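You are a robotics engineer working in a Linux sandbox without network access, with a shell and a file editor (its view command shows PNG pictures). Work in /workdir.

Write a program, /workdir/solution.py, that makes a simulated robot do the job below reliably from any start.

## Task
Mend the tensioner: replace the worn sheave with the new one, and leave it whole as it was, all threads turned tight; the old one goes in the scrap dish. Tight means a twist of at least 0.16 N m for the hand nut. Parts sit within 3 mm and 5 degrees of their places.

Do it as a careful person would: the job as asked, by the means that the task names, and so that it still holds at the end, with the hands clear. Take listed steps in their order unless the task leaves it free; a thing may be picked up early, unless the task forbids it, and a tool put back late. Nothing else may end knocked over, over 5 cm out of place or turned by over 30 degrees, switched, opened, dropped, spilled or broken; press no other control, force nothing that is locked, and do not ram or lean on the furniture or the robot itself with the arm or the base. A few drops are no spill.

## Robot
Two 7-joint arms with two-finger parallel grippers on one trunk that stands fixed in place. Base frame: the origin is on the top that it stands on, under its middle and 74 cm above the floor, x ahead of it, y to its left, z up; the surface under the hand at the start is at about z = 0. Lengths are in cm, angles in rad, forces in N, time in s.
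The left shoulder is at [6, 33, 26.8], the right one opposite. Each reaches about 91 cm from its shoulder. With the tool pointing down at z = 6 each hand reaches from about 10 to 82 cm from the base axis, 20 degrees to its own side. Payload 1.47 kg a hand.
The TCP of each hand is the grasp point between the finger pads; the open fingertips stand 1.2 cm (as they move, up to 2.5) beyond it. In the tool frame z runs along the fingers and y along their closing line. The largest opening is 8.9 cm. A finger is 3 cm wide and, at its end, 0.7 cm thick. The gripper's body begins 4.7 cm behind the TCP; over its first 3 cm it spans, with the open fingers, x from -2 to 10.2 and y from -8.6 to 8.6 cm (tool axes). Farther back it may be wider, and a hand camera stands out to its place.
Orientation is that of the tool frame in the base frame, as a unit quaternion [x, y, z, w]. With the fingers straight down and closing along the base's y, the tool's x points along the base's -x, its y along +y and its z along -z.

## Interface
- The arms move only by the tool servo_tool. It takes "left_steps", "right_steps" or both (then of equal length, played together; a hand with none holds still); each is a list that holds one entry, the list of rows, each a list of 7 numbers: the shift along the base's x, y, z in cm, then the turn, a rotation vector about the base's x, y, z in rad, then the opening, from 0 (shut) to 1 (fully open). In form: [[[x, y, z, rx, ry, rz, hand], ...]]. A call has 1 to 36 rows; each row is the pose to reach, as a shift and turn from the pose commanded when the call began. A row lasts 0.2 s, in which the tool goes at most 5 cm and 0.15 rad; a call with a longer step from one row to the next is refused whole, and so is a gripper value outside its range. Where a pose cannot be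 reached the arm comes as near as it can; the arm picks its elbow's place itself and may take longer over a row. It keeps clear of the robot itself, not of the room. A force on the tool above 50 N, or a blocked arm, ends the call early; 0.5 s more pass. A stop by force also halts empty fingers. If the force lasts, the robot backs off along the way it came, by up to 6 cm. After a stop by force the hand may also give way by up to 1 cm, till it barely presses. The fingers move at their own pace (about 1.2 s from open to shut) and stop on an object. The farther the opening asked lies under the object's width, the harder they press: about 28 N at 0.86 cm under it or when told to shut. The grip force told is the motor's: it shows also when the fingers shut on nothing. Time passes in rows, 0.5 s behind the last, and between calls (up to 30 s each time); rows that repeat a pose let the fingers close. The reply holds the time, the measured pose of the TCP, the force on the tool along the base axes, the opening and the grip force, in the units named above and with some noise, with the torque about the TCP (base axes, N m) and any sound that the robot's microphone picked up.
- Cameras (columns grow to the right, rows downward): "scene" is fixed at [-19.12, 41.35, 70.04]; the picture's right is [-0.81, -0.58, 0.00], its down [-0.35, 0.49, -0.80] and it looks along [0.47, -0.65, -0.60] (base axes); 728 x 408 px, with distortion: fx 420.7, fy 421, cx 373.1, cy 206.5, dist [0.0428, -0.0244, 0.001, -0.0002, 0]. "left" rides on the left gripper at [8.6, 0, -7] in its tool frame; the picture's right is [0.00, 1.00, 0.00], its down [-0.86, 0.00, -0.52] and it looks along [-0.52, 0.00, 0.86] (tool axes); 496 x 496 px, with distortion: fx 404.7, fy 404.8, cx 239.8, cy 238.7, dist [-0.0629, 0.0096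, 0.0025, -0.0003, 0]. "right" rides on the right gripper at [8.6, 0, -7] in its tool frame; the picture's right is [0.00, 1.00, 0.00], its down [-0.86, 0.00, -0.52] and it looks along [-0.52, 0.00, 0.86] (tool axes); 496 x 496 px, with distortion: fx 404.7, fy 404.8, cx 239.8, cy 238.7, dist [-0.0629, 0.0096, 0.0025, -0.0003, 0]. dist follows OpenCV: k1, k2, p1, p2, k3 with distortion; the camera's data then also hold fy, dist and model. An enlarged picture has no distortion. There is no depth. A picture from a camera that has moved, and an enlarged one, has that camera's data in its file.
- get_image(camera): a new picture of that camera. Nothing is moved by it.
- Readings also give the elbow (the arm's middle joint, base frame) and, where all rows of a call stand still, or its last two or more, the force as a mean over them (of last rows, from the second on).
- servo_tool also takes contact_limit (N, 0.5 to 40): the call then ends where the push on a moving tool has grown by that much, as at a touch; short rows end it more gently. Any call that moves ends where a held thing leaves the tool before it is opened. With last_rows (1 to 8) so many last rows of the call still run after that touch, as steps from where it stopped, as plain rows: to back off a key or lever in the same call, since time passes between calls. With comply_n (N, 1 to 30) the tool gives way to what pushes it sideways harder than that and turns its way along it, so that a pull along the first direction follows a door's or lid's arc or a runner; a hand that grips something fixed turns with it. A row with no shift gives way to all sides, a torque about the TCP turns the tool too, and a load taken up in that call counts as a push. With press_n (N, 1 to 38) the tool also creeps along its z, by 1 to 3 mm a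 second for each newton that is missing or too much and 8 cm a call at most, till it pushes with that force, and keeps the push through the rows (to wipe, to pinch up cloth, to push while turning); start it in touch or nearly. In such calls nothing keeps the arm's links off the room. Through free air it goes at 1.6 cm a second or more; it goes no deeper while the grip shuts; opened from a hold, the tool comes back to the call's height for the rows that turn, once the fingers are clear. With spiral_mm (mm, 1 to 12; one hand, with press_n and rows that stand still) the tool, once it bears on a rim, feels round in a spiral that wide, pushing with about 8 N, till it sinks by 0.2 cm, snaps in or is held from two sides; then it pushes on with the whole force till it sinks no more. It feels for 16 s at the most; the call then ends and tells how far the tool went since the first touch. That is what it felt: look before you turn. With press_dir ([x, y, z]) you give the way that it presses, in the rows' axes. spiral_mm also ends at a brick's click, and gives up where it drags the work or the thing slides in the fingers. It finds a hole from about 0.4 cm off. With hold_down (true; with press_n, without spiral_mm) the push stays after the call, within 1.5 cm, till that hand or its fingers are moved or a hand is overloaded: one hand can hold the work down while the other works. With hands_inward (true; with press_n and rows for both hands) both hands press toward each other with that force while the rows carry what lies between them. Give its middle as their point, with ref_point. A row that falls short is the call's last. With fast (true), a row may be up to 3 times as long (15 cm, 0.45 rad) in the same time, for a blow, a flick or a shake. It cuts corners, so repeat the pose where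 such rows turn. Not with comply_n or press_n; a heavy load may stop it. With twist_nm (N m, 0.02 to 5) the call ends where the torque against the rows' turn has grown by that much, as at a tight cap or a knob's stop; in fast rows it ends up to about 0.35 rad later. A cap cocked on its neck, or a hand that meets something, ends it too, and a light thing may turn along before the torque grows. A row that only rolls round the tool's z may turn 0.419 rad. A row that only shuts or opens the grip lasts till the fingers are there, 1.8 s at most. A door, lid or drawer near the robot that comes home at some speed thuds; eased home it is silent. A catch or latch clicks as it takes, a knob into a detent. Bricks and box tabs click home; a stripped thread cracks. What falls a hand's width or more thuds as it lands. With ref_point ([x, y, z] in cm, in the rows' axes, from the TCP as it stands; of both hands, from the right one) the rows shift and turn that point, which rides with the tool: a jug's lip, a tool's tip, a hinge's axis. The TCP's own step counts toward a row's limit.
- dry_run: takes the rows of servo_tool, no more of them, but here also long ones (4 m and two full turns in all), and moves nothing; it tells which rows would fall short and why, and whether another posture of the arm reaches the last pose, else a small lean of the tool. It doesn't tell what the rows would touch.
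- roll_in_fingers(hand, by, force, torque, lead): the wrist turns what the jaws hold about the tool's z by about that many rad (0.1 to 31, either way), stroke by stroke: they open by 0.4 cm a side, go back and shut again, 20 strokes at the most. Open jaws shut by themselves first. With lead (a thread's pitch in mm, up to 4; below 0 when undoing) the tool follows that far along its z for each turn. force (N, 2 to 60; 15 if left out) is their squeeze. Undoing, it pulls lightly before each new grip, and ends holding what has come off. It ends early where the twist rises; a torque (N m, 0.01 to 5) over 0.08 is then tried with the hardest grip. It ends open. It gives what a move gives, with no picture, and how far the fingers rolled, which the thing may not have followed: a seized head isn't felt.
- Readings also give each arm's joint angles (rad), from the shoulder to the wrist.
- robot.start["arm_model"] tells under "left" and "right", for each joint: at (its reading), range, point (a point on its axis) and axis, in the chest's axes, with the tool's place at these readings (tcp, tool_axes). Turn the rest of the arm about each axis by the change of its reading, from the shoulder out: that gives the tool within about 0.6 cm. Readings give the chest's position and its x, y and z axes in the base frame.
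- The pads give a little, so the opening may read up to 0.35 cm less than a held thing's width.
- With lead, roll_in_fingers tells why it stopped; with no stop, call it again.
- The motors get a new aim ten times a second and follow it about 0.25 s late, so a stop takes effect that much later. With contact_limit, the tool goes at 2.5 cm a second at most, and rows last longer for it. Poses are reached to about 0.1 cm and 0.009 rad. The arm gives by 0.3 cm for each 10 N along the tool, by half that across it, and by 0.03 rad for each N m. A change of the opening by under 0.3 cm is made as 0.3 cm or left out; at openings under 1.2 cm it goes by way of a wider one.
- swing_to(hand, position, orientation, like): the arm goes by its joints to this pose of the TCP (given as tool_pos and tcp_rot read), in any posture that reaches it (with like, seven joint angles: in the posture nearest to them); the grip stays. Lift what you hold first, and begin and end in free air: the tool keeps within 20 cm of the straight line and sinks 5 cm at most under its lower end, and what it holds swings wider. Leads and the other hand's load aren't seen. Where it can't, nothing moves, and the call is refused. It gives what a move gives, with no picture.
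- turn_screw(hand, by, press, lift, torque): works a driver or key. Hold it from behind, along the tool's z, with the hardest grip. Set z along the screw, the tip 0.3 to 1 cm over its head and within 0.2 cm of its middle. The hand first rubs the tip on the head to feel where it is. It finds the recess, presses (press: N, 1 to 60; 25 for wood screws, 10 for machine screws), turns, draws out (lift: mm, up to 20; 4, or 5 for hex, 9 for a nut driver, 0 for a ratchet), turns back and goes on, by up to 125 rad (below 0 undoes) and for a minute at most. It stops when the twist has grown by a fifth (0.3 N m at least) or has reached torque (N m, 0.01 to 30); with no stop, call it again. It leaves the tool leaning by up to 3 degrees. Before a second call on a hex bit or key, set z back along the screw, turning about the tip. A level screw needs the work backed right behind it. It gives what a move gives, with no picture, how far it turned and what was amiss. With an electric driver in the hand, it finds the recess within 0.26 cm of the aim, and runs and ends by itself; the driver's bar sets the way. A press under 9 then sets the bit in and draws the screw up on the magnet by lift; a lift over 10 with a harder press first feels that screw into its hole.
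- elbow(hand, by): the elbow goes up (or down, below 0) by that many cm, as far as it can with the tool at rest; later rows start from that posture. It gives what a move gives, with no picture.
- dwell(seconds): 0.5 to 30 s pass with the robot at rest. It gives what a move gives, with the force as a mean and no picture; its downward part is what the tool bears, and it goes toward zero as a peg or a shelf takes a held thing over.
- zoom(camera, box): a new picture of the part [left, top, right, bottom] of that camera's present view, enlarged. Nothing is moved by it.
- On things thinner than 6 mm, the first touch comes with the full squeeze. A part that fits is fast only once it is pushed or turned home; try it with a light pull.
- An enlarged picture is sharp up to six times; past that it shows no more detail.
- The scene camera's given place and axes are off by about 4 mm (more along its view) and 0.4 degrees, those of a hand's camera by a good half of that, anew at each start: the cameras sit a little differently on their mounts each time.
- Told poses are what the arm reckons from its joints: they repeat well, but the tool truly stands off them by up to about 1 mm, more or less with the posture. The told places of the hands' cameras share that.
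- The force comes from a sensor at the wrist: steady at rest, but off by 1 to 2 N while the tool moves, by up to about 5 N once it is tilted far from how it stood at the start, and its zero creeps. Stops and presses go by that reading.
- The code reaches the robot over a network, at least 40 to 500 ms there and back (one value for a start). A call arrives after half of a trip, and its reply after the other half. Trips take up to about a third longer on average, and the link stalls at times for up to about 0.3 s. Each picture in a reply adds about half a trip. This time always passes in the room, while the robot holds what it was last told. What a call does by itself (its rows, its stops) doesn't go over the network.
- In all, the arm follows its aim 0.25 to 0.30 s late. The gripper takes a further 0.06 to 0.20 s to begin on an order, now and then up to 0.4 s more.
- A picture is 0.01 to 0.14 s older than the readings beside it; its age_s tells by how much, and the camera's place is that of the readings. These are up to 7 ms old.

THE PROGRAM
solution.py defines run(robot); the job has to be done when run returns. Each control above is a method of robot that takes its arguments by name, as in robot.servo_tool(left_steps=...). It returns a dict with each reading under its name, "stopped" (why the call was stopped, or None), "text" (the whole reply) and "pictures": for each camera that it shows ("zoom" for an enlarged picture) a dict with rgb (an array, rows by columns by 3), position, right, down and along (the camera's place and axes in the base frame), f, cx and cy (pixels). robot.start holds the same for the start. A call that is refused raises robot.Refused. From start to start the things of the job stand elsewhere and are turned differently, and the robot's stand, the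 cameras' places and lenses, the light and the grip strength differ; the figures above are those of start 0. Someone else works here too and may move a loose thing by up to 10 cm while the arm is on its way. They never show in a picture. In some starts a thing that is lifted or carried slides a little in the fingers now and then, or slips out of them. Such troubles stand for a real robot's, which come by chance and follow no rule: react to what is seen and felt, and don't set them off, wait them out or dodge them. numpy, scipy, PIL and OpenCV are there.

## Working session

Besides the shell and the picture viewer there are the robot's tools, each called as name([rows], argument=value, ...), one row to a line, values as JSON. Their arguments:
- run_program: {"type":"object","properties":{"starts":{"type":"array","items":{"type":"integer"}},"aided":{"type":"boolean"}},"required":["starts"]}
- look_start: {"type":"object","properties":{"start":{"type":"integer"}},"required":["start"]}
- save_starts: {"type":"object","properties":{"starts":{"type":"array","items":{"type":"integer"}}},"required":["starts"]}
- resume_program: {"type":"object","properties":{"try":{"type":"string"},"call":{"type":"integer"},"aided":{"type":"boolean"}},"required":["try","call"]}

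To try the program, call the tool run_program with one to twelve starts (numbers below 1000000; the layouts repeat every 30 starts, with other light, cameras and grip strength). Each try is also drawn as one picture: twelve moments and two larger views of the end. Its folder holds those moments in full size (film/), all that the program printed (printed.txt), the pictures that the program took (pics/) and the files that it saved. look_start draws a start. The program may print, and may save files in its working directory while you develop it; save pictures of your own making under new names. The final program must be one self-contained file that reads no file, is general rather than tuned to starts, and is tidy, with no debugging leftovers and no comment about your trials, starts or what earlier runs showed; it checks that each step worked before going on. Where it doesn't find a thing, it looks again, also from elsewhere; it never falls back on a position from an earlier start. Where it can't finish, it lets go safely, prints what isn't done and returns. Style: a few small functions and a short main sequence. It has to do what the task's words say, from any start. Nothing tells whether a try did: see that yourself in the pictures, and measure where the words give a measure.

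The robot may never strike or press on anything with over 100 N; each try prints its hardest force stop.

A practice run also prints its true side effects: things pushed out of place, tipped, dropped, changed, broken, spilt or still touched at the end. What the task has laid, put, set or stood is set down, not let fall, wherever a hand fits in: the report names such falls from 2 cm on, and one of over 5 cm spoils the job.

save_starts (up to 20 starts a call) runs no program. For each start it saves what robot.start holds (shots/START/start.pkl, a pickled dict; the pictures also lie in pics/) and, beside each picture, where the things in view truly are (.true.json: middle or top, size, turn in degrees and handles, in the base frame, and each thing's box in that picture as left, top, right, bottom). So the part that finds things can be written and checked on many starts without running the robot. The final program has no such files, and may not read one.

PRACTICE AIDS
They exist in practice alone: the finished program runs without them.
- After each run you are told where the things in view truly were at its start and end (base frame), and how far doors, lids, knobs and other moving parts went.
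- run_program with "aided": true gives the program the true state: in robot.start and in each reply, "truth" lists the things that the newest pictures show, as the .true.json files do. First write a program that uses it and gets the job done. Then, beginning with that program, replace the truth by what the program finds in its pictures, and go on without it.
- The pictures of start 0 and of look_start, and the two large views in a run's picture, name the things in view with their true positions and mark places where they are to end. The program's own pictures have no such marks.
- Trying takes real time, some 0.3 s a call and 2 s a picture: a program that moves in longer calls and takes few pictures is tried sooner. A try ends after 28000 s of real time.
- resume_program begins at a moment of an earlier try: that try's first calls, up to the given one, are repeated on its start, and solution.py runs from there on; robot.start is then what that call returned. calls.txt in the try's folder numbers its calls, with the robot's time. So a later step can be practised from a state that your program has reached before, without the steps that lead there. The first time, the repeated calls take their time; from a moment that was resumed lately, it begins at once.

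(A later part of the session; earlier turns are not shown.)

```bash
            if attempt:
                recover(hand, bench, part)
            if hand.load:
                park(hand, bench, part)
            if part.lost and not part.mounted:
                seek(hand, bench, part)
            if not part.mounted and not suits(hand, bench, part.kind, part.place):
                carry(hand.other, bench, part, hand_over)
            retire(hand.other, bench)
            (take_off if part.mounted else take_up)(hand, bench, part)
            return deliver(hand, bench, part)
        except Retry as trouble:
            print(f"Trying again: {trouble}.")
            LOG("RETRY", str(trouble), hand.point)
    raise Stuck(f"the {part.kind.name} can't be brought to its place")


def strip(hand, bench):
    """Takes parts off till the worn sheave is in the dish. Gives them in the order in which they came off."""
    parts = []
    for kind, z in reversed(STACK):
        seat = at_height(bench.axle, z) + (kind is LINK) * POST_GAP / 2 * heading(bench.post)
        parts.append(Part(kind, seat, seat, mounted=True))
        carry(hand, bench, parts[-1], put_aside)
        if parts[-1].worn:
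            return parts
    raise Stuck("no sheave looks worn")


def mend(hands, bench):
    spare = Part(SHEAVE, bench.spare)
    bench.loose.append(spare)
    hand = choose_worker(hands, bench)
    retire(hand.other, bench)
    calibrate(hand, bench)
    *kept, worn = strip(hand, bench)
    spare.seat = worn.seat
    for part in [spare, *reversed(kept)]:
        carry(hand, bench, part, put_on)
    retire(hand, bench)


def give_up(hands, bench):
    """Sets down what is held and takes the hands clear, as far as that can be done."""
    for hand in hands:
        try:
            if hand.load:
                hand.rise(max(HIGH - hand.point[2], 1.0), 0.5, contact_limit=15)
                park(hand, bench, hand.load)
            retire(hand, bench)
        except Retry as trouble:
            print(f"The {hand.side} hand isn't clear: {trouble}.")


def run(robot):
    hands, bench = [Hand(robot, "left"), Hand(robot, "right")], None
    hands[0].other, hands[1].other = hands[::-1]
    try:
        bench = survey(hands)
        mend(hands, bench)
        print("The tensioner is mended and the worn sheave is in the scrap dish.")
    except (Stuck, Retry, robot.Refused) as trouble:
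        print(f"Not done, the tensioner isn't mended: {trouble}.")
        if bench:
            give_up(hands, bench)
EOF
python3 - <<'EOF'
z=open('/workdir/src/z_dev.py').read()
z=z.replace("""print(f"[{_DEV['n']} {_DEV['clock']:.0f}s]", *a""","""print(f"[{_DEV['n']} {_DEV['clock']:.0f}s {time.time()-_DEV['t0']:.0f}r]", *a""").replace("'clock': 0}","'clock': 0, 't0': time.time()}")
open('/workdir/src/z_dev.py','w').write(z)
EOF
cat > t7.py <<'EOF'
from off import *
import types,sys,time,pickle
exec(open('solution.py').read())
ims=[]
def views_of(ps):
    vs=[]
    for side in (0,1):
        P=ps[8*side:8*side+8]; ref=np.median([p['rgb'][:200:4,::4] for p in P],(0,1,2)); V=[View(p,ref,np.zeros(3)) for p in P]
        fingers = ndimage.binary_dilation(np.max([view.rgb for view in V], (0, 3)) < 0.5, iterations=3)
        for v in V: v.shown=~fingers
        vs+=V
    return vs
def panos():
    got={n:pano(n) for n in STARTS}
    for f in sorted(glob.glob('runs/*/tape.pkl')):
        n=int(f.split('start')[1].split('/')[0])%30
        if n in got: continue
        t=pickle.load(open(f,'rb')); ps=[dict(r['pictures']['zoom']) for r in t if r.get('_name')=='zoom'][:16]
        for p in ps: p['rgb']=cv2.imdecode(p['rgb'],1)
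        if len(ps)==16: got[n]=ps
    return dict(sorted(got.items()))
if __name__=='__main__':
  for n,ps in panos().items():
    if sys.argv[1:] and str(n) not in sys.argv[1:]: continue
    vs=views_of(ps)
    t=time.time(); b=Bench(vs); R=types.SimpleNamespace(start=None); hands=[Hand(R,'left'),Hand(R,'right')]
    hands[0].other, hands[1].other = hands[::-1]
    if b.missing: print(n,b.missing); continue
    sp=Part(SHEAVE,b.spare); b.loose.append(sp); out=[]
    _DEV['f']=open('/dev/null','w')
    h=choose_worker(hands,b); hp=h.other
    fl=at_height(b.dish,.4); T=truth(n)
    for k,z in STACK[::-1][:8]:
        b.top=z
        if z==4.9 and suits(h,b,SHEAVE,fl): break
        p=Part(k,None); p.place,tn=free_spot(b,k,h,z==4.9)
        out.append('%.1f/%d/%.1f'%(h.ease(b,p.place[None]+k.grip*UP,np.array([tn]),k.tilt)[0],span(p.place-h.shoulder),tn)); b.loose.append(p)
    print(n,h.side,round(h.usual_turn,2),*out,'spare',np.array([h.best_turn(b,SHEAVE,sp.place),hp.best_turn(b,SHEAVE,sp.place)]).ravel(),'dish',np.array([h.best_turn(b,SHEAVE,fl),hp.best_turn(b,SHEAVE,fl)]).ravel(),'relay',np.array(hp.best_turn(b,SHEAVE,p.place)),'err',*[round(span(x-T[k]['centre']),1) for x,k in((b.axle,'thread cap'),(b.dish,'scrap dish'))])
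    im=np.dstack([(np.minimum(b.to_tall,1)+np.minimum(b.room,1))*90]*3).astype(np.uint8).copy()
    px=lambda p:(int((p[1]+90)*2),int((p[0]+15)*2))
    for p in b.loose: cv2.circle(im,px(p.place),int(p.kind.radius*2),{'cap':(255,255,0),'nut':(0,0,0),'link':(0,0,255),'spacer':(0,160,0)}.get(p.kind.name,(255,128,0) if p is not sp else (255,0,255)),-1)
    if len(out)==8: cv2.circle(im,px(p.place),9,(110,60,20),-1)
    for x in hands: cv2.circle(im,px(x.shoulder),4,(255,0,0),-1)
    cv2.circle(im,px(b.axle),9,(255,128,0),1); cv2.circle(im,px(b.dish),14,(255,0,0),1)
    im=im[::-1,::-1].copy(); cv2.putText(im,str(n),(3,14),0,.5,(255,255,255),1); ims.append(im)
  while len(ims)%4: ims.append(ims[0]*0)
  Image.fromarray(np.vstack([np.hstack(ims[i:i+4]) for i in range(0,len(ims),4)])).save('tmp/m.png')
EOF
./build.sh && time python3 t7.py
```

```text
0 left 0.46 3.6/37/0.5 2.7/45/0.1 5.1/37/0.5 2.9/41/0.5 3.3/48/0.5 3.9/43/0.5 2.4/40/-0.3 3.3/34/1.3 spare [-1.4   2.93  1.    2.95] dish [ 0.   -0.82  1.6   4.19] relay [0.  3.8] err 0.0 0.0
1 left 0.4 3.0/36/0.4 3.3/36/0.8 5.7/36/0.4 3.0/42/-0.4 3.0/44/0.4 3.0/38/0.8 3.9/49/0.4 3.2/42/0.4 spare [2.2  3.75 0.   5.4 ] dish [ 0.   -0.69 -1.6   4.02] relay [0.   3.82] err 0.0 0.5
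3 left 0.63 3.4/46/0.6 3.9/41/0.6 3.5/53/0.2 3.3/46/0.6 3.1/62/0.2 3.0/72/0.2 2.9/79/0.6 2.2/76/1.0 spare [ 0.8  -2.29  0.8   0.57] dish [  0.   -10.35   0.     8.97] relay [-0.2   2.96] err 0.1 0.7
5 left -0.49 3.3/43/-0.5 3.1/51/-0.5 3.1/40/-0.5 3.0/48/-0.5 3.0/44/0.3 3.3/50/-0.5 3.0/36/-1.3 spare [-0.4   3.47 -0.4   2.83] dish [-1.2   4.05  1.    3.46] relay [-0.4   3.36] err 0.0 0.0
6 left 0.14 3.2/61/0.1 2.4/34/0.1 5.2/36/0.1 5.1/47/0.1 2.2/39/0.5 2.7/51/-0.7 1.7/60/0.1 spare [ 1.6   3.47 -0.2   3.73] dish [-0.4   3.24 -2.    3.76] relay [2.2  1.44] err 0.5 0.5
7 left 0.47 3.2/40/0.5 3.6/42/0.5 3.0/47/0.1 5.0/49/0.5 3.2/48/0.1 3.0/41/0.5 3.4/59/0.5 3.5/54/0.5 spare [1.   3.67 0.4  3.12] dish [ 0.   -5.62  1.4   4.16] relay [0.   3.28] err 0.0 0.0
9 left -0.41 3.3/55/-0.4 3.5/43/-0.4 3.4/46/-0.4 3.1/42/-0.4 3.7/48/-0.4 3.3/62/-0.4 3.0/51/-0.4 spare [-0.4   2.28 -0.8   3.04] dish [-1.2   3.97  1.    3.37] relay [-1.2   3.22] err 0.0 0.5
12 left 0.44 3.2/45/0.4 3.0/42/0.4 3.1/43/0.4 3.4/44/0.4 3.2/52/0.4 3.2/47/0.4 2.7/47/-0.4 4.7/60/0.4 spare [ 0.6   3.25 -1.    3.17] dish [ 0.   -9.38  1.2   2.95] relay [-0.6   3.38] err 0.0 0.0Traceback (most recent call last):
  File "/workdir/t7.py", line 38, in <module>
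    print(n,h.side,round(h.usual_turn,2),*out,'spare',np.array([h.best_turn(b,SHEAVE,sp.place),hp.best_turn(b,SHEAVE,sp.place)]).ravel(),'dish',np.array([h.best_turn(b,SHEAVE,fl),hp.best_turn(b,SHEAVE,fl)]).ravel(),'relay',np.array(hp.best_turn(b,SHEAVE,p.place)),'err',*[round(span(x-T[k]['centre']),1) for x,k in((b.axle,'thread cap'),(b.dish,'scrap dish'))])
                                                                                                                                                                                                                                                                                             ~^^^
KeyError: 'scrap dish'

real	0m25.445s
user	0m24.882s
sys	0m0.764s
```

View /workdir/tmp/m.png

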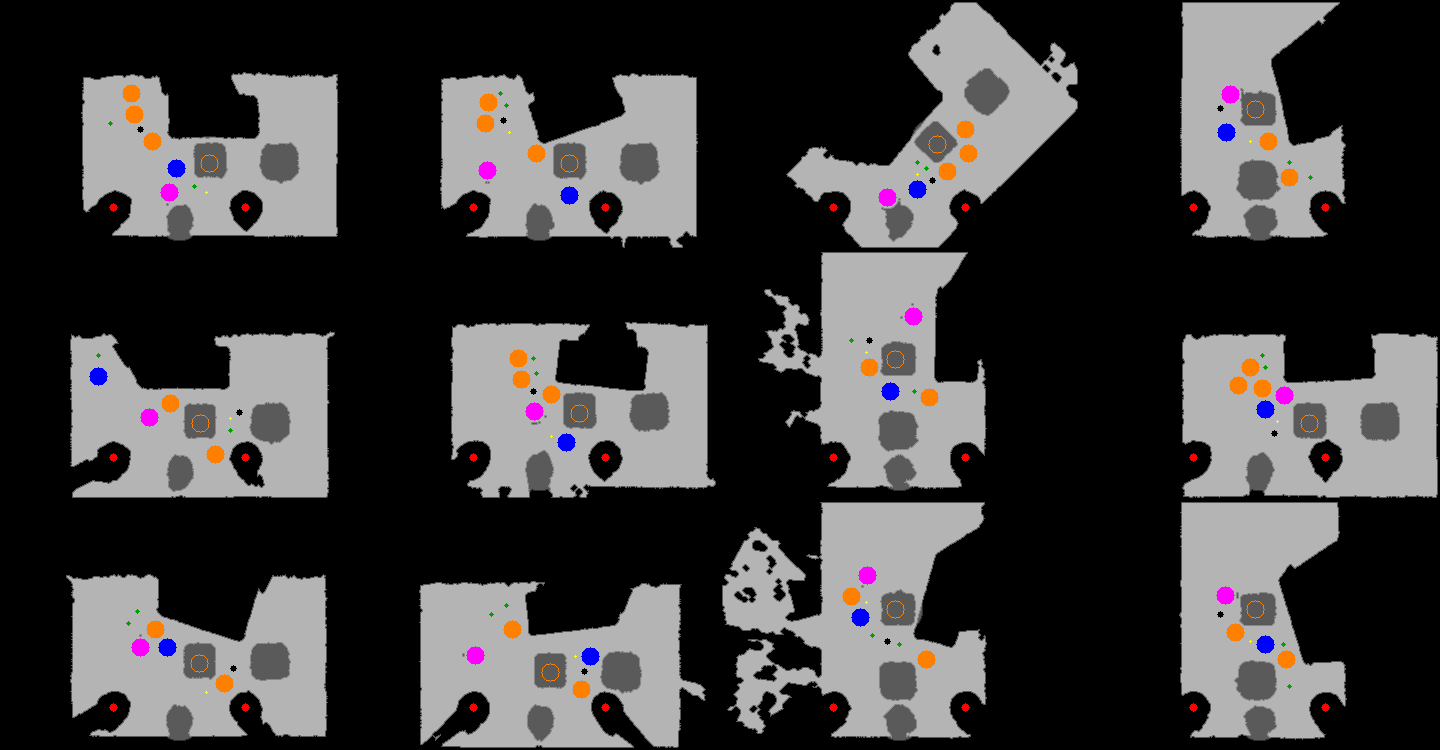

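```bash
cd /workdir && cat build.sh && wc -l src/*.py && cat src/a_head.py src/b_view.py
```

```text
#!/bin/bash
# build.sh [try call]  -> development solution.py
cat src/a_head.py src/b_view.py src/c_map.py src/d_hand.py src/e_job.py src/z_dev.py > solution.py
if [ -n "$1" ]; then echo "REPLAY = ('$1', $2)" >> solution.py; else echo "REPLAY = None" >> solution.py; fi
python3 -m py_compile solution.py
  113 src/a_head.py
   83 src/b_view.py
  115 src/c_map.py
  159 src/d_hand.py
  467 src/e_job.py
   56 src/z_dev.py
  993 total
"""Mend the tensioner: strip it down to the worn sheave, scrap that, and build it up with the new one.

Lengths are in cm and angles in rad, in the base frame. A part's position is the middle of its foot.
"""
from dataclasses import dataclass

import cv2
import numpy as np
from scipy import ndimage
from scipy.optimize import least_squares
from scipy.spatial.transform import Rotation

UP = np.array([0.0, 0.0, 1.0])


def wrap(angle):
    return (angle + np.pi) % (2 * np.pi) - np.pi


def heading(angle):
    return np.stack([np.cos(angle), np.sin(angle), 0 * angle], -1)


def bearing(vector):
    return np.arctan2(vector[..., 1], vector[..., 0])


def span(vector):
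    """Length of a vector as seen from above."""
    return np.hypot(vector[..., 0], vector[..., 1])


def at_height(point, z):
    return np.array([point[0], point[1], z])


# ---------------------------------------------------------------- the parts

# Weights of log red, green and blue that fall from a part to what lies round it.
LIGHT, DARK = (0.33, 0.33, 0.33), (-0.33, -0.33, -0.33)
YELLOW, BLUE = (-0.4, 1.3, -0.8), (-0.7, 0.0, 0.7)
# Ranges of hue, of saturation and of brightness beside the table's.
ORANGE, RUST = ((15, 42), (0.45, 1), (0.9, 9)), ((12, 42), (0.4, 1), (0.6, 9))
LEMON, BRASS = ((44, 68), (0.4, 1), (1.1, 9)), ((34, 68), (0.4, 1), (0.6, 9))
RED, NAVY = ((-12, 10), (0.4, 1), (0.7, 9)), ((200, 232), (0.4, 1), (0.7, 9))
BLACK = ((0, 360), (0, 1), (0, 0.45))


def edges(points, normals, low, high, tint):
    """An upright wall as rows of: x, y, outward normal, lowest and highest z, colour weights."""
    return np.hstack([points, normals, np.tile([low, high, *tint], (len(points), 1))])


def circle(radius, low, high, tint):
    normals = heading(np.linspace(0, 2 * np.pi, 48, endpoint=False))[:, :2]
    return edges(radius * normals, normals, low, high, tint)


def oblong(length, width, low, high, tint):
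    sides = [((x, s * width / 2), (0, s)) for s in (-1, 1) for x in np.linspace(-0.47, 0.47, 20) * length]
    ends = [((s * length / 2, y), (s, 0)) for s in (-1, 1) for y in np.linspace(-0.4, 0.4, 12) * width]
    return edges(*map(np.array, zip(*sides, *ends)), low, high, tint)


@dataclass(eq=False)
class Kind:
    name: str
    height: float
    radius: float  # of the room that it takes up
    width: float  # between the fingers
    grip: float  # height of the finger tips above its foot
    tilt: float  # lean of the tool that holds it
    colour: tuple
    outline: np.ndarray


LEAN = 0.62  # lets the fingers go down beside the axle with the palm clear of its top
CAP = Kind("cap", 1.6, 0.8, 1.6, 0.25, 0.0, BRASS, circle(0.8, 0.05, 1.42, YELLOW))
NUT = Kind("nut", 1.4, 1.7, 3.4, 0.3, 0.0, BLACK, circle(1.65, 0.45, 1.4, DARK))
LINK = Kind("link", 0.8, 4.6, 2.8, 0.15, 0.0, NAVY, oblong(8.8, 2.8, 0.0, 0.8, BLUE))
SPACER = Kind("spacer", 0.9, 1.1, 2.2, 0.15, LEAN, BRASS, np.vstack([
    circle(1.1, 0.85, 0.9, YELLOW), circle(0.74, 0.9, 0.9, DARK)]))
SHEAVE = Kind("sheave", 1.8, 4.5, 3.4, 1.05, LEAN, RUST, np.vstack([
    circle(0.885, 1.8, 1.8, LIGHT), circle(1.21, 1.8, 1.8, DARK), circle(3.62, 0.9, 0.9, DARK)]))

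# The tensioner from its base up, with the height of each part's foot.
STACK = [(SHEAVE, 2.2), (SPACER, 4.0), (SHEAVE, 4.9), (SPACER, 6.7), (SHEAVE, 7.6), (SPACER, 9.4),
         (SHEAVE, 10.3), (LINK, 12.1), (NUT, 13.0), (CAP, 14.5)]
STUD_TOP, POST_TOP = 15.4, 13.5  # of the axle's threaded end and of the guard post
POST_GAP = 5.6  # from the axle to the guard post
THREAD, PITCH = 0.75, 0.125  # the nut's way along its thread, in all and in one turn
TORQUE = 0.24  # N m
DISH_FLOOR = 0.4


@dataclass(eq=False)
class Part:
    kind: Kind
    place: np.ndarray  # where it was last known to be
    seat: np.ndarray = None  # where it belongs
    yaw: float = 0.0
    mounted: bool = False
    lost: bool = False
    worn: bool = False


class Stuck(Exception):
    """The job can't go on."""


class Retry(Exception):
    """This part has to be taken afresh."""


# ---------------------------------------------------------------- seeing

class View:
    """A picture without distortion, its colours scaled so that the table is (1, 1, 1)."""

    def __init__(self, picture, table, mount_error):
        self.axes = np.array([picture[key] for key in ("right", "down", "along")])
        self.eye = np.array(picture["position"]) + mount_error @ self.axes
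        self.focal, self.middle = picture["f"], np.array([picture["cx"], picture["cy"]])
        self.rgb = (picture["rgb"] / table).astype(np.float32)
        self.log = np.log(cv2.GaussianBlur(self.rgb, (0, 0), 0.8) + 0.15)
        self.shown = self.rgb.max(2) > 0.3  # the pixels that no finger hides

    def project(self, points):
        local = (points - self.eye) @ self.axes.T
        return local[..., :2] / np.maximum(local[..., 2:], 1e-3) * self.focal + self.middle

    def sample(self, image, points):
        """The image's values where these points show; NaN outside the picture."""
        pixels = self.project(points).astype(np.float32)
        return cv2.remap(image, pixels, None, cv2.INTER_LINEAR, borderValue=(np.nan,) * 3)

    def trace(self, outline, pose):
        """Points and normals of an outline's silhouette; pose is x, y, z and a rotation vector."""
        turn = Rotation.from_rotvec(pose[3:])
        eye = turn.inv().apply(self.eye - pose[:3])
        faces_eye = ((eye[:2] - outline[:, :2]) * outline[:, 2:4]).sum(1) > 0
        z = np.where(faces_eye, outline[:, 4], outline[:, 5])
        return pose[:3] + turn.apply(np.c_[outline[:, :2], z]), turn.apply(np.c_[outline[:, 2:4], 0 * z])

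    def contrast(self, outline, points, normals, gap):
        """How much the part's colour falls across each of these points (rows: the outline's)."""
        normals = gap * normals[:, None]
        fall = self.sample(self.log, points - normals) - self.sample(self.log, points + normals)
        return np.nan_to_num((fall * outline[:, None, 6:]).sum(2))

    def search(self, outline, pose, reach):
        """The pose, shifted by up to reach in x and y, at which the outline stands out most."""
        steps = np.arange(-reach, reach + 0.01, 0.15)
        shifts = np.stack(np.meshgrid(steps, steps, [0.0]), -1).reshape(-1, 3)
        points, normals = self.trace(outline, pose)
        score = np.tanh(self.contrast(outline, points[:, None] + shifts, normals, 0.15) / 0.3).mean(0)
        return pose + np.r_[shifts[score.argmax()], 0, 0, 0]

    def fit(self, outline, pose, free):
        """Moves the free numbers of the pose till the outline lies on edges. Gives the share that does."""
        pose, free = np.array(pose, float), list(free)

        def misses(values):
            pose[free] = values
            return ((self.project(self.trace(outline, pose)[0]) - found) * across).sum(1) * seen / scale

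        for reach in (0.3, 0.15, 0.08):
            points, normals = self.trace(outline, pose)
            steps = np.linspace(-reach, reach, 31)
            line = points[:, None] + steps[:, None] * normals[:, None]
            fall = self.contrast(outline, line, normals, 0.04)
            weight = np.maximum(fall - 0.8 * fall.max(1, keepdims=True), 0) + 1e-9
            found = self.project(points + normals * (weight @ steps / weight.sum(1))[:, None])
            seen = fall.max(1) > 0.07
            along = self.project(points + 0.01 * np.cross(UP, normals)) - self.project(points)
            across = along[:, ::-1] * [1, -1] / (np.linalg.norm(along, axis=1, keepdims=True) + 1e-9)
            scale = self.focal / np.linalg.norm(pose[:3] - self.eye)
            left = misses(least_squares(misses, pose[free], loss="cauchy", f_scale=reach / 4).x)
        return pose, np.mean(seen & (np.abs(left) < 0.05))

    def measure(self, kind, place, yaw, reach, free=()):
        """The pose of such a part near this place, or None if it isn't there."""
        free, yaw = ((0, 1, 5, *free), wrap(yaw)) if kind is LINK else ((0, 1, *free), 0.0)
        pose, match = self.fit(kind.outline, self.search(kind.outline, np.r_[place, 0, 0, yaw], reach), free)
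        LOG("measure", kind.name, pose, round(match, 2), "off", pose[:3] - place, view=self, item=(kind.outline, pose))
        return pose if match > 0.45 else None

    def round_about(self, image, place, radius):
        """The image's values on a level circle round this place."""
        return self.sample(image, place + radius * heading(np.linspace(0, 2 * np.pi, 48))[None])[0]

    def hide_column(self, foot, radius, top):
        rim = radius * heading(np.linspace(0, 2 * np.pi, 24))
        corners = self.project(np.vstack([foot + rim, at_height(foot, top) + rim])).clip(-9999, 9999)
        hull = cv2.convexHull(corners.astype(np.int32))
        self.shown &= cv2.fillConvexPoly(np.zeros(self.shown.shape, np.uint8), hull, 1) == 0
```

```bash
cd /workdir && cat src/c_map.py src/d_hand.py
```

```text
CELL = 0.5
GRID = np.stack(np.meshgrid(np.arange(-15, 110, CELL), np.arange(-90, 90, CELL), [0.0], indexing="ij"), -1)[:, :, 0]
PLACES = GRID[::3, ::3].reshape(-1, 3)
TRUNK = [(np.zeros(3), 6.5, 13.0), (np.array([2.0, 0, 0]), 2.5, 99.0)]  # middle, radius and top of its foot and pole


def tinted(colour):
    def test(view):
        low, high = np.transpose(colour)
        hsv = cv2.cvtColor(view.rgb, cv2.COLOR_RGB2HSV)
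        hsv[..., 0] = (hsv[..., 0] - low[0]) % 360 + low[0]
        return ((hsv >= low) & (hsv <= high)).all(2)
    return test


def largest(mask):
    labels, _ = ndimage.label(mask)
    return labels == 1 + np.bincount(labels.ravel(), minlength=2)[1:].argmax()


def bare(view):
    """The pixels that show the bare table: its widest smooth, grey stretch."""
    log = np.log(cv2.GaussianBlur(view.rgb, (0, 0), 1.5) + 0.02)
    grey = log.mean(2)
    plain = (np.ptp(log, axis=2) < 0.16) & (grey > -0.7) & (grey < 0.3) & (np.hypot(*np.gradient(grey)) < 0.02)
    return largest(ndimage.binary_opening(plain, iterations=4))


def share(views, test, z):
    """For each cell of the grid at this height, the share of the pictures in which it passes the test."""
    passed, shown = 0.0, 0.5
    for view in views:
        masks = np.dstack([test(view) & view.shown, view.shown]).astype(np.float32)
        cells = np.nan_to_num(view.sample(masks, GRID + z * UP))
        passed, shown = passed + cells[..., 0], shown + cells[..., 1]
    return passed / shown


def ring(cells, inner, outer):
    """The mean of a map over a ring round each cell."""
    n = int(outer / CELL)
    radius = np.hypot(*np.mgrid[-n:n + 1, -n:n + 1]) * CELL
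    kernel = ((radius >= inner) & (radius <= outer)).astype(np.float32)
    return cv2.filter2D(cells.astype(np.float32), -1, kernel / kernel.sum(), borderType=cv2.BORDER_CONSTANT)


def peak(score, least):
    return GRID.reshape(-1, 3)[score.argmax()].copy() if score.max() > least else None


def read(cells, points):
    index = np.moveaxis((points - GRID[0, 0])[..., :2] / CELL, -1, 0)
    return ndimage.map_coordinates(cells, index, order=1)


def find_dish(views):
    return peak(ring(share(views, tinted(RED), 1.5), 0, 7.5), 0.45)


class Bench:
    """Where the things stand and where the table is free."""

    def __init__(self, views):
        table = share(views, bare, 0.0)
        lit = ring(share(views, tinted(LEMON), 15.5), 0, 0.6) * ring(share(views, tinted(ORANGE), 11.2), 2.5, 4.2)
        self.axle, self.dish = peak(lit, 0.2), find_dish(views)
        self.spare = peak(ring(share(views, tinted(ORANGE), 0.9), 1.7, 4.2) * ring(table, 5.5, 7.5), 0.3)
        self.missing = [name for name, place in
                        (("tensioner", self.axle), ("scrap dish", self.dish), ("new sheave", self.spare)) if place is None]
        if self.missing:
            return
        link = share(views, tinted(NAVY), 12.6) * (span(GRID - self.axle) < 8)
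        self.post = bearing(((GRID - self.axle) * link[..., None]).sum((0, 1)))
        free = largest(ndimage.binary_closing(table > 0.25, iterations=2) | (span(GRID - self.spare) < 6))
        self.room = ndimage.distance_transform_edt(free) * CELL
        known = (span(GRID - self.axle - 2 * heading(self.post)) < 12) | (span(GRID - self.dish) < 11.5) | (span(GRID) < 11)
        tall = ndimage.binary_opening(~(free | known), iterations=2, border_value=1)
        self.to_tall = ndimage.distance_transform_edt(~tall) * CELL
        self.loose = []  # the parts that lie on the table
        self.hubs = []  # where the sheaves were seen on the axle
        self.top = 16.1  # of what is on the axle

    def clearance(self, points, targets, margin):
        """How far each row of points is from the things, but for the one that its target is in.

        Whatever wasn't seen to be bare table or a known thing counts as tall, and away from the
        tensioner as wider by the margin, since it may get shifted.
        """
        way = heading(self.post)
        discs = [(self.axle + 2 * way, 9.0, 2.2), (self.axle, 4.5, self.top), (self.axle, 1.0, STUD_TOP),
                 (self.axle + POST_GAP * way, 0.5, POST_TOP), (self.dish, 9.0, 3.0), *TRUNK]
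        discs += [(part.place, part.kind.radius, part.kind.height) for part in self.loose]
        gaps = [(read(self.to_tall, points) - np.clip(span(points - self.axle) - 12, 0, margin), 28.0)] + [
            (span(points - middle) - radius + 99 * (span(targets - middle) < radius)[:, None], top)
            for middle, radius, top in discs]
        return np.min([np.hypot(np.maximum(gap, 0), np.maximum(points[..., 2] - top, 0)) for gap, top in gaps], 0)

    def find(self, views, part):
        """Notes where a lost part shows: a patch of its colour that is no other part, with ground round it."""
        kind = part.kind
        for view in views:
            view.hide_column(at_height(self.axle, 2.2), 4.8, self.top)
        cells = share(views, tinted(kind.colour), kind.height / 2)
        for other in self.loose:
            cells *= (other is part) | (span(GRID - other.place) > other.kind.radius + 0.5)
        ground = np.maximum(share(views, bare, 0.0), (span(GRID - self.dish) < 9) | (span(GRID - self.axle) < 10))
        place = peak(ring(cells, 0, kind.radius) * ring(ground, kind.radius + 1, kind.radius + 2.5), 0.15)
        LOG("find", kind.name, place)
        if place is not None:
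            offsets = GRID - place
            weights = cells * (span(offsets) < kind.radius + 1)
            part.yaw = np.angle((weights * (offsets[..., 0] + 1j * offsets[..., 1]) ** 2).sum()) / 2
            part.place, part.lost = at_height(place, DISH_FLOOR * (span(place - self.dish) < 6.5)), False


# ---------------------------------------------------------------- moving

WHOLE, NEAR = [0, 0, 496, 496], [100, 160, 380, 440]  # boxes of a hand's picture
FULL_OPENING, FINGER_TIP = 8.9, 2.52
HIGH = 18.5  # finger tips this high carry any part over the tensioner
# Balls (x, y, z, radius) in the tool's frame that cover the fingers, the palm, the camera and the body.
BALLS = np.array([(x, side * y, z, radius) for side in (-1, 1) for x, y, z, radius in (
    (0, 2.5, 1.5, 1.0), (0, 4, -2.5, 2.2), (0, 3.5, -7, 3.5), (8, 2.5, -8, 2.5), (0, 5, -25, 5.5))]
    + [(0, 0, -12, 5.5), (0, 0, -18, 5.5), (0, 0, -25, 6)])


def attitude(azimuth, tilt):
    """The tool pointing down, its top leant by tilt toward the azimuth, its camera on the far side."""
    return Rotation.from_euler("ZY", np.stack(np.broadcast_arrays(azimuth, tilt + np.pi), -1))


def pinch(tilt):
    """The point in the tool's frame that is on a held part's axis, level with the fingers' lowest edge."""
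    return np.array([-1.5, 0, FINGER_TIP]) + np.interp(tilt, [0, LEAN], [1.5, 0.18]) * np.array(
        [np.cos(tilt), 0, np.sin(tilt)])


class Hand:
    """One arm. Its point is the pinch point; its turn is its azimuth counted from the way to its shoulder."""

    def __init__(self, robot, side):
        self.robot, self.side, self.reply, self.other = robot, side, robot.start, None
        self.sign = 1 if side == "left" else -1
        self.shoulder = np.array([6.0, 33.0 * self.sign, 26.8])
        self.opening, self.tilt, self.usual_turn = FULL_OPENING, 0.0, 0.4 * self.sign
        self.table_colour, self.mount_error = None, np.zeros(3)
        self.load, self.grip = None, 0.0  # the part that it holds, and how far its point is above that part's foot
        self.resting, self.sounds = False, ""

    def reading(self, name):
        return np.array(self.reply[f"{self.side}_{name}"])

    rotation = property(lambda self: Rotation.from_quat(self.reading("tcp_rot")))
    point = property(lambda self: self.reading("tool_pos") + self.rotation.apply(pinch(self.tilt)))
    foot = property(lambda self: self.point - self.grip * UP)
    azimuth = property(lambda self: bearing(self.rotation.apply([0, 1, 0])) - np.pi / 2)
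    width = property(lambda self: float(self.reading("gripper_width")))
    force = property(lambda self: self.reading("contact_force"))
    empty = property(lambda self: self.width < self.opening + 0.4)

    def inward(self, points):
        return bearing(self.shoulder - points)

    def turn(self):
        wrist = self.sign * self.reading("joint angles")[6] if self.tilt == 0 else 0.0
        return wrist + wrap(self.azimuth - self.inward(self.point) - wrist)

    def rows(self, rows, **options):
        """Plays rows of shift and turn. Gives the reason if they were cut short."""
        steps = [[*map(float, row), self.opening / FULL_OPENING] for row in rows]
        self.reply = self.robot.servo_tool(**{f"{self.side}_steps": [steps]}, **options)
        self.resting, self.sounds = False, self.sounds + str(self.reply.get("heard", ""))
        if self.load and self.empty:
            raise Retry(f"the {self.load.kind.name} slipped out of the fingers")
        return self.reply["stopped"]

    def follow(self, places, rotations, **options):
        for first in range(0, len(places), 36):
            some = slice(first, first + 36)
            turns = (rotations[some] * self.rotation.inv()).as_rotvec()
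            if self.rows(np.hstack([places[some] - self.reading("tool_pos"), turns]), **options):
                break
        return self.reply["stopped"]

    def go(self, point, rotation=None, step=3.0, **options):
        """Takes the pinch point straight there, step cm a row."""
        start, now = self.point, self.rotation
        swing = np.zeros(3) if rotation is None else (rotation * now.inv()).as_rotvec()
        count = int(max(np.linalg.norm(point - start) / step, np.linalg.norm(swing) / 0.1)) + 1
        done = np.arange(1, count + 1)[:, None] / count
        rotations = Rotation.from_rotvec(done * swing) * now
        return self.follow(start + done * (point - start) - rotations.apply(pinch(self.tilt)), rotations, **options)

    def rise(self, by, step, **options):
        return self.go(self.point + by * UP, step=step, **options)

    def roll(self, angle, pitch=0.0, **options):
        """Turns the upright tool about its own axis, rising by the pitch with each turn."""
        done = np.linspace(0, angle, int(abs(angle) / 0.4) + 2)[1:, None]
        return self.rows(done * [0, 0, pitch / (2 * np.pi), 0, 0, 1], **options)

    def roll_in_fingers(self, angle, **options):
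        """Screws the nut between the fingers in by the robot's short strokes. Gives the reason if it stopped."""
        self.reply = self.robot.roll_in_fingers(
            hand=self.side, by=angle, force=30, lead=float(np.copysign(10 * PITCH, angle)), **options)
        self.opening = NUT.width - 1.2 if self.holds(NUT) else self.width
        return self.reply["stopped"]

    def set_opening(self, opening):
        self.opening = float(np.clip(opening, 0, FULL_OPENING))
        self.rows([np.zeros(6)])

    def holds(self, kind):
        return abs(self.width - kind.width) < 0.4

    def arc(self, point, turn, tilt):
        """Points, turns and tilts of a way to this pose that goes round the shoulder."""
        start = np.array([span(self.point - self.shoulder), bearing(self.point - self.shoulder), self.point[2],
                          self.turn(), self.tilt])
        change = np.array([span(point - self.shoulder), bearing(point - self.shoulder), point[2], turn, tilt]) - start
        length = np.linalg.norm(change[:3] * [1, start[0] + max(change[0], 0), 1])
        count = int(max(length / 3.5, (abs(change[1] + change[3]) + abs(change[4])) / 0.12)) + 2
        reach, angle, z, turns, tilts = (start + np.linspace(0, 1, count + 1)[1:, None] * change).T
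        return at_height(self.shoulder, 0) + reach[:, None] * heading(angle) + z[:, None] * UP, turns, tilts

    def swing(self, point, turn, tilt):
        points, turns, tilts = self.arc(point, turn, tilt)
        rotations = attitude(self.inward(points) + turns, tilts)
        self.tilt = tilt
        return self.follow(points - rotations.apply([pinch(each) for each in tilts]), rotations)

    def ease(self, bench, points, turns, tilt, margin=0.0):
        """By how many cm each pose is clear of the things and inside the arm's range."""
        axes = attitude(self.inward(points) + turns, tilt).as_matrix()
        balls = points[:, None] + np.einsum("nij,kj->nki", axes, BALLS[:, :3] - pinch(tilt))
        flange, along = balls[:, -1], axes[:, :, 2]
        back = heading(self.inward(flange))
        back -= along * (back * along).sum(1, keepdims=True)
        wrist = flange + 7.6 * back / np.linalg.norm(back, axis=1, keepdims=True)
        stretch = np.linalg.norm(wrist - self.shoulder, axis=1)
        clear = bench.clearance(np.concatenate([balls, wrist[:, None]], 1), points, margin) - np.r_[BALLS[:, 3], 6]
        return np.min([clear.min(1), 64.5 - stretch, (stretch - 17) / 2], 0)

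    def best_turns(self, bench, points, tilt, turns=np.linspace(-2.2, 2.2, 23)):
        """For each point the best of these turns, its ease, and a merit that also counts how usual it is."""
        ease = np.array([self.ease(bench, points, np.full(len(points), turn), tilt) for turn in turns])
        merit = np.minimum(ease, 3) - 0.6 * np.abs(turns - self.usual_turn)[:, None]
        return turns[merit.argmax(0)], ease[merit.argmax(0), np.arange(len(points))], merit.max(0)

    def best_turn(self, bench, kind, place):
        """The turn at which to hold such a part at this place, and its ease."""
        return [values[0] for values in self.best_turns(bench, place[None] + kind.grip * UP, kind.tilt)[:2]]

    def travel(self, bench, point, turn, tilt):
        """Goes up, across at the lowest height that is clear, and down to the point."""
        if span(point - self.point) > 3 or abs(turn - self.turn()) > 0.3 or tilt != self.tilt:
            points, turns, tilts = self.arc(point, turn, tilt)
            heights = max(HIGH, point[2]) + np.arange(0, 17, 4)
            ease = [min(self.ease(bench, at_height(each, z)[None], one[None], lean, 10.0)[0]
                        for each, one, lean in zip(points, turns, tilts)) for z in heights]
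            z = heights[np.minimum(ease, 0.5).argmax()]
            LOG("travel", self.side, at_height(point, z), turn, np.array(ease), self.reading("joint angles"))
            if self.point[2] < z - 1 and self.rise(z - self.point[2], 3.0) or self.swing(at_height(point, z), turn, tilt):
                raise Retry(f"the {self.side} arm was stopped on its way")
        if self.go(point, attitude(self.inward(point) + turn, tilt), 2.0) or np.linalg.norm(self.point - point) > 1:
            raise Retry(f"the {self.side} hand fell short")

    def picture(self, box):
        return self.robot.zoom(camera=self.side, box=box)["pictures"]["zoom"]

    def look(self, box=NEAR):
        return View(self.picture(box), self.table_colour, self.mount_error)
```

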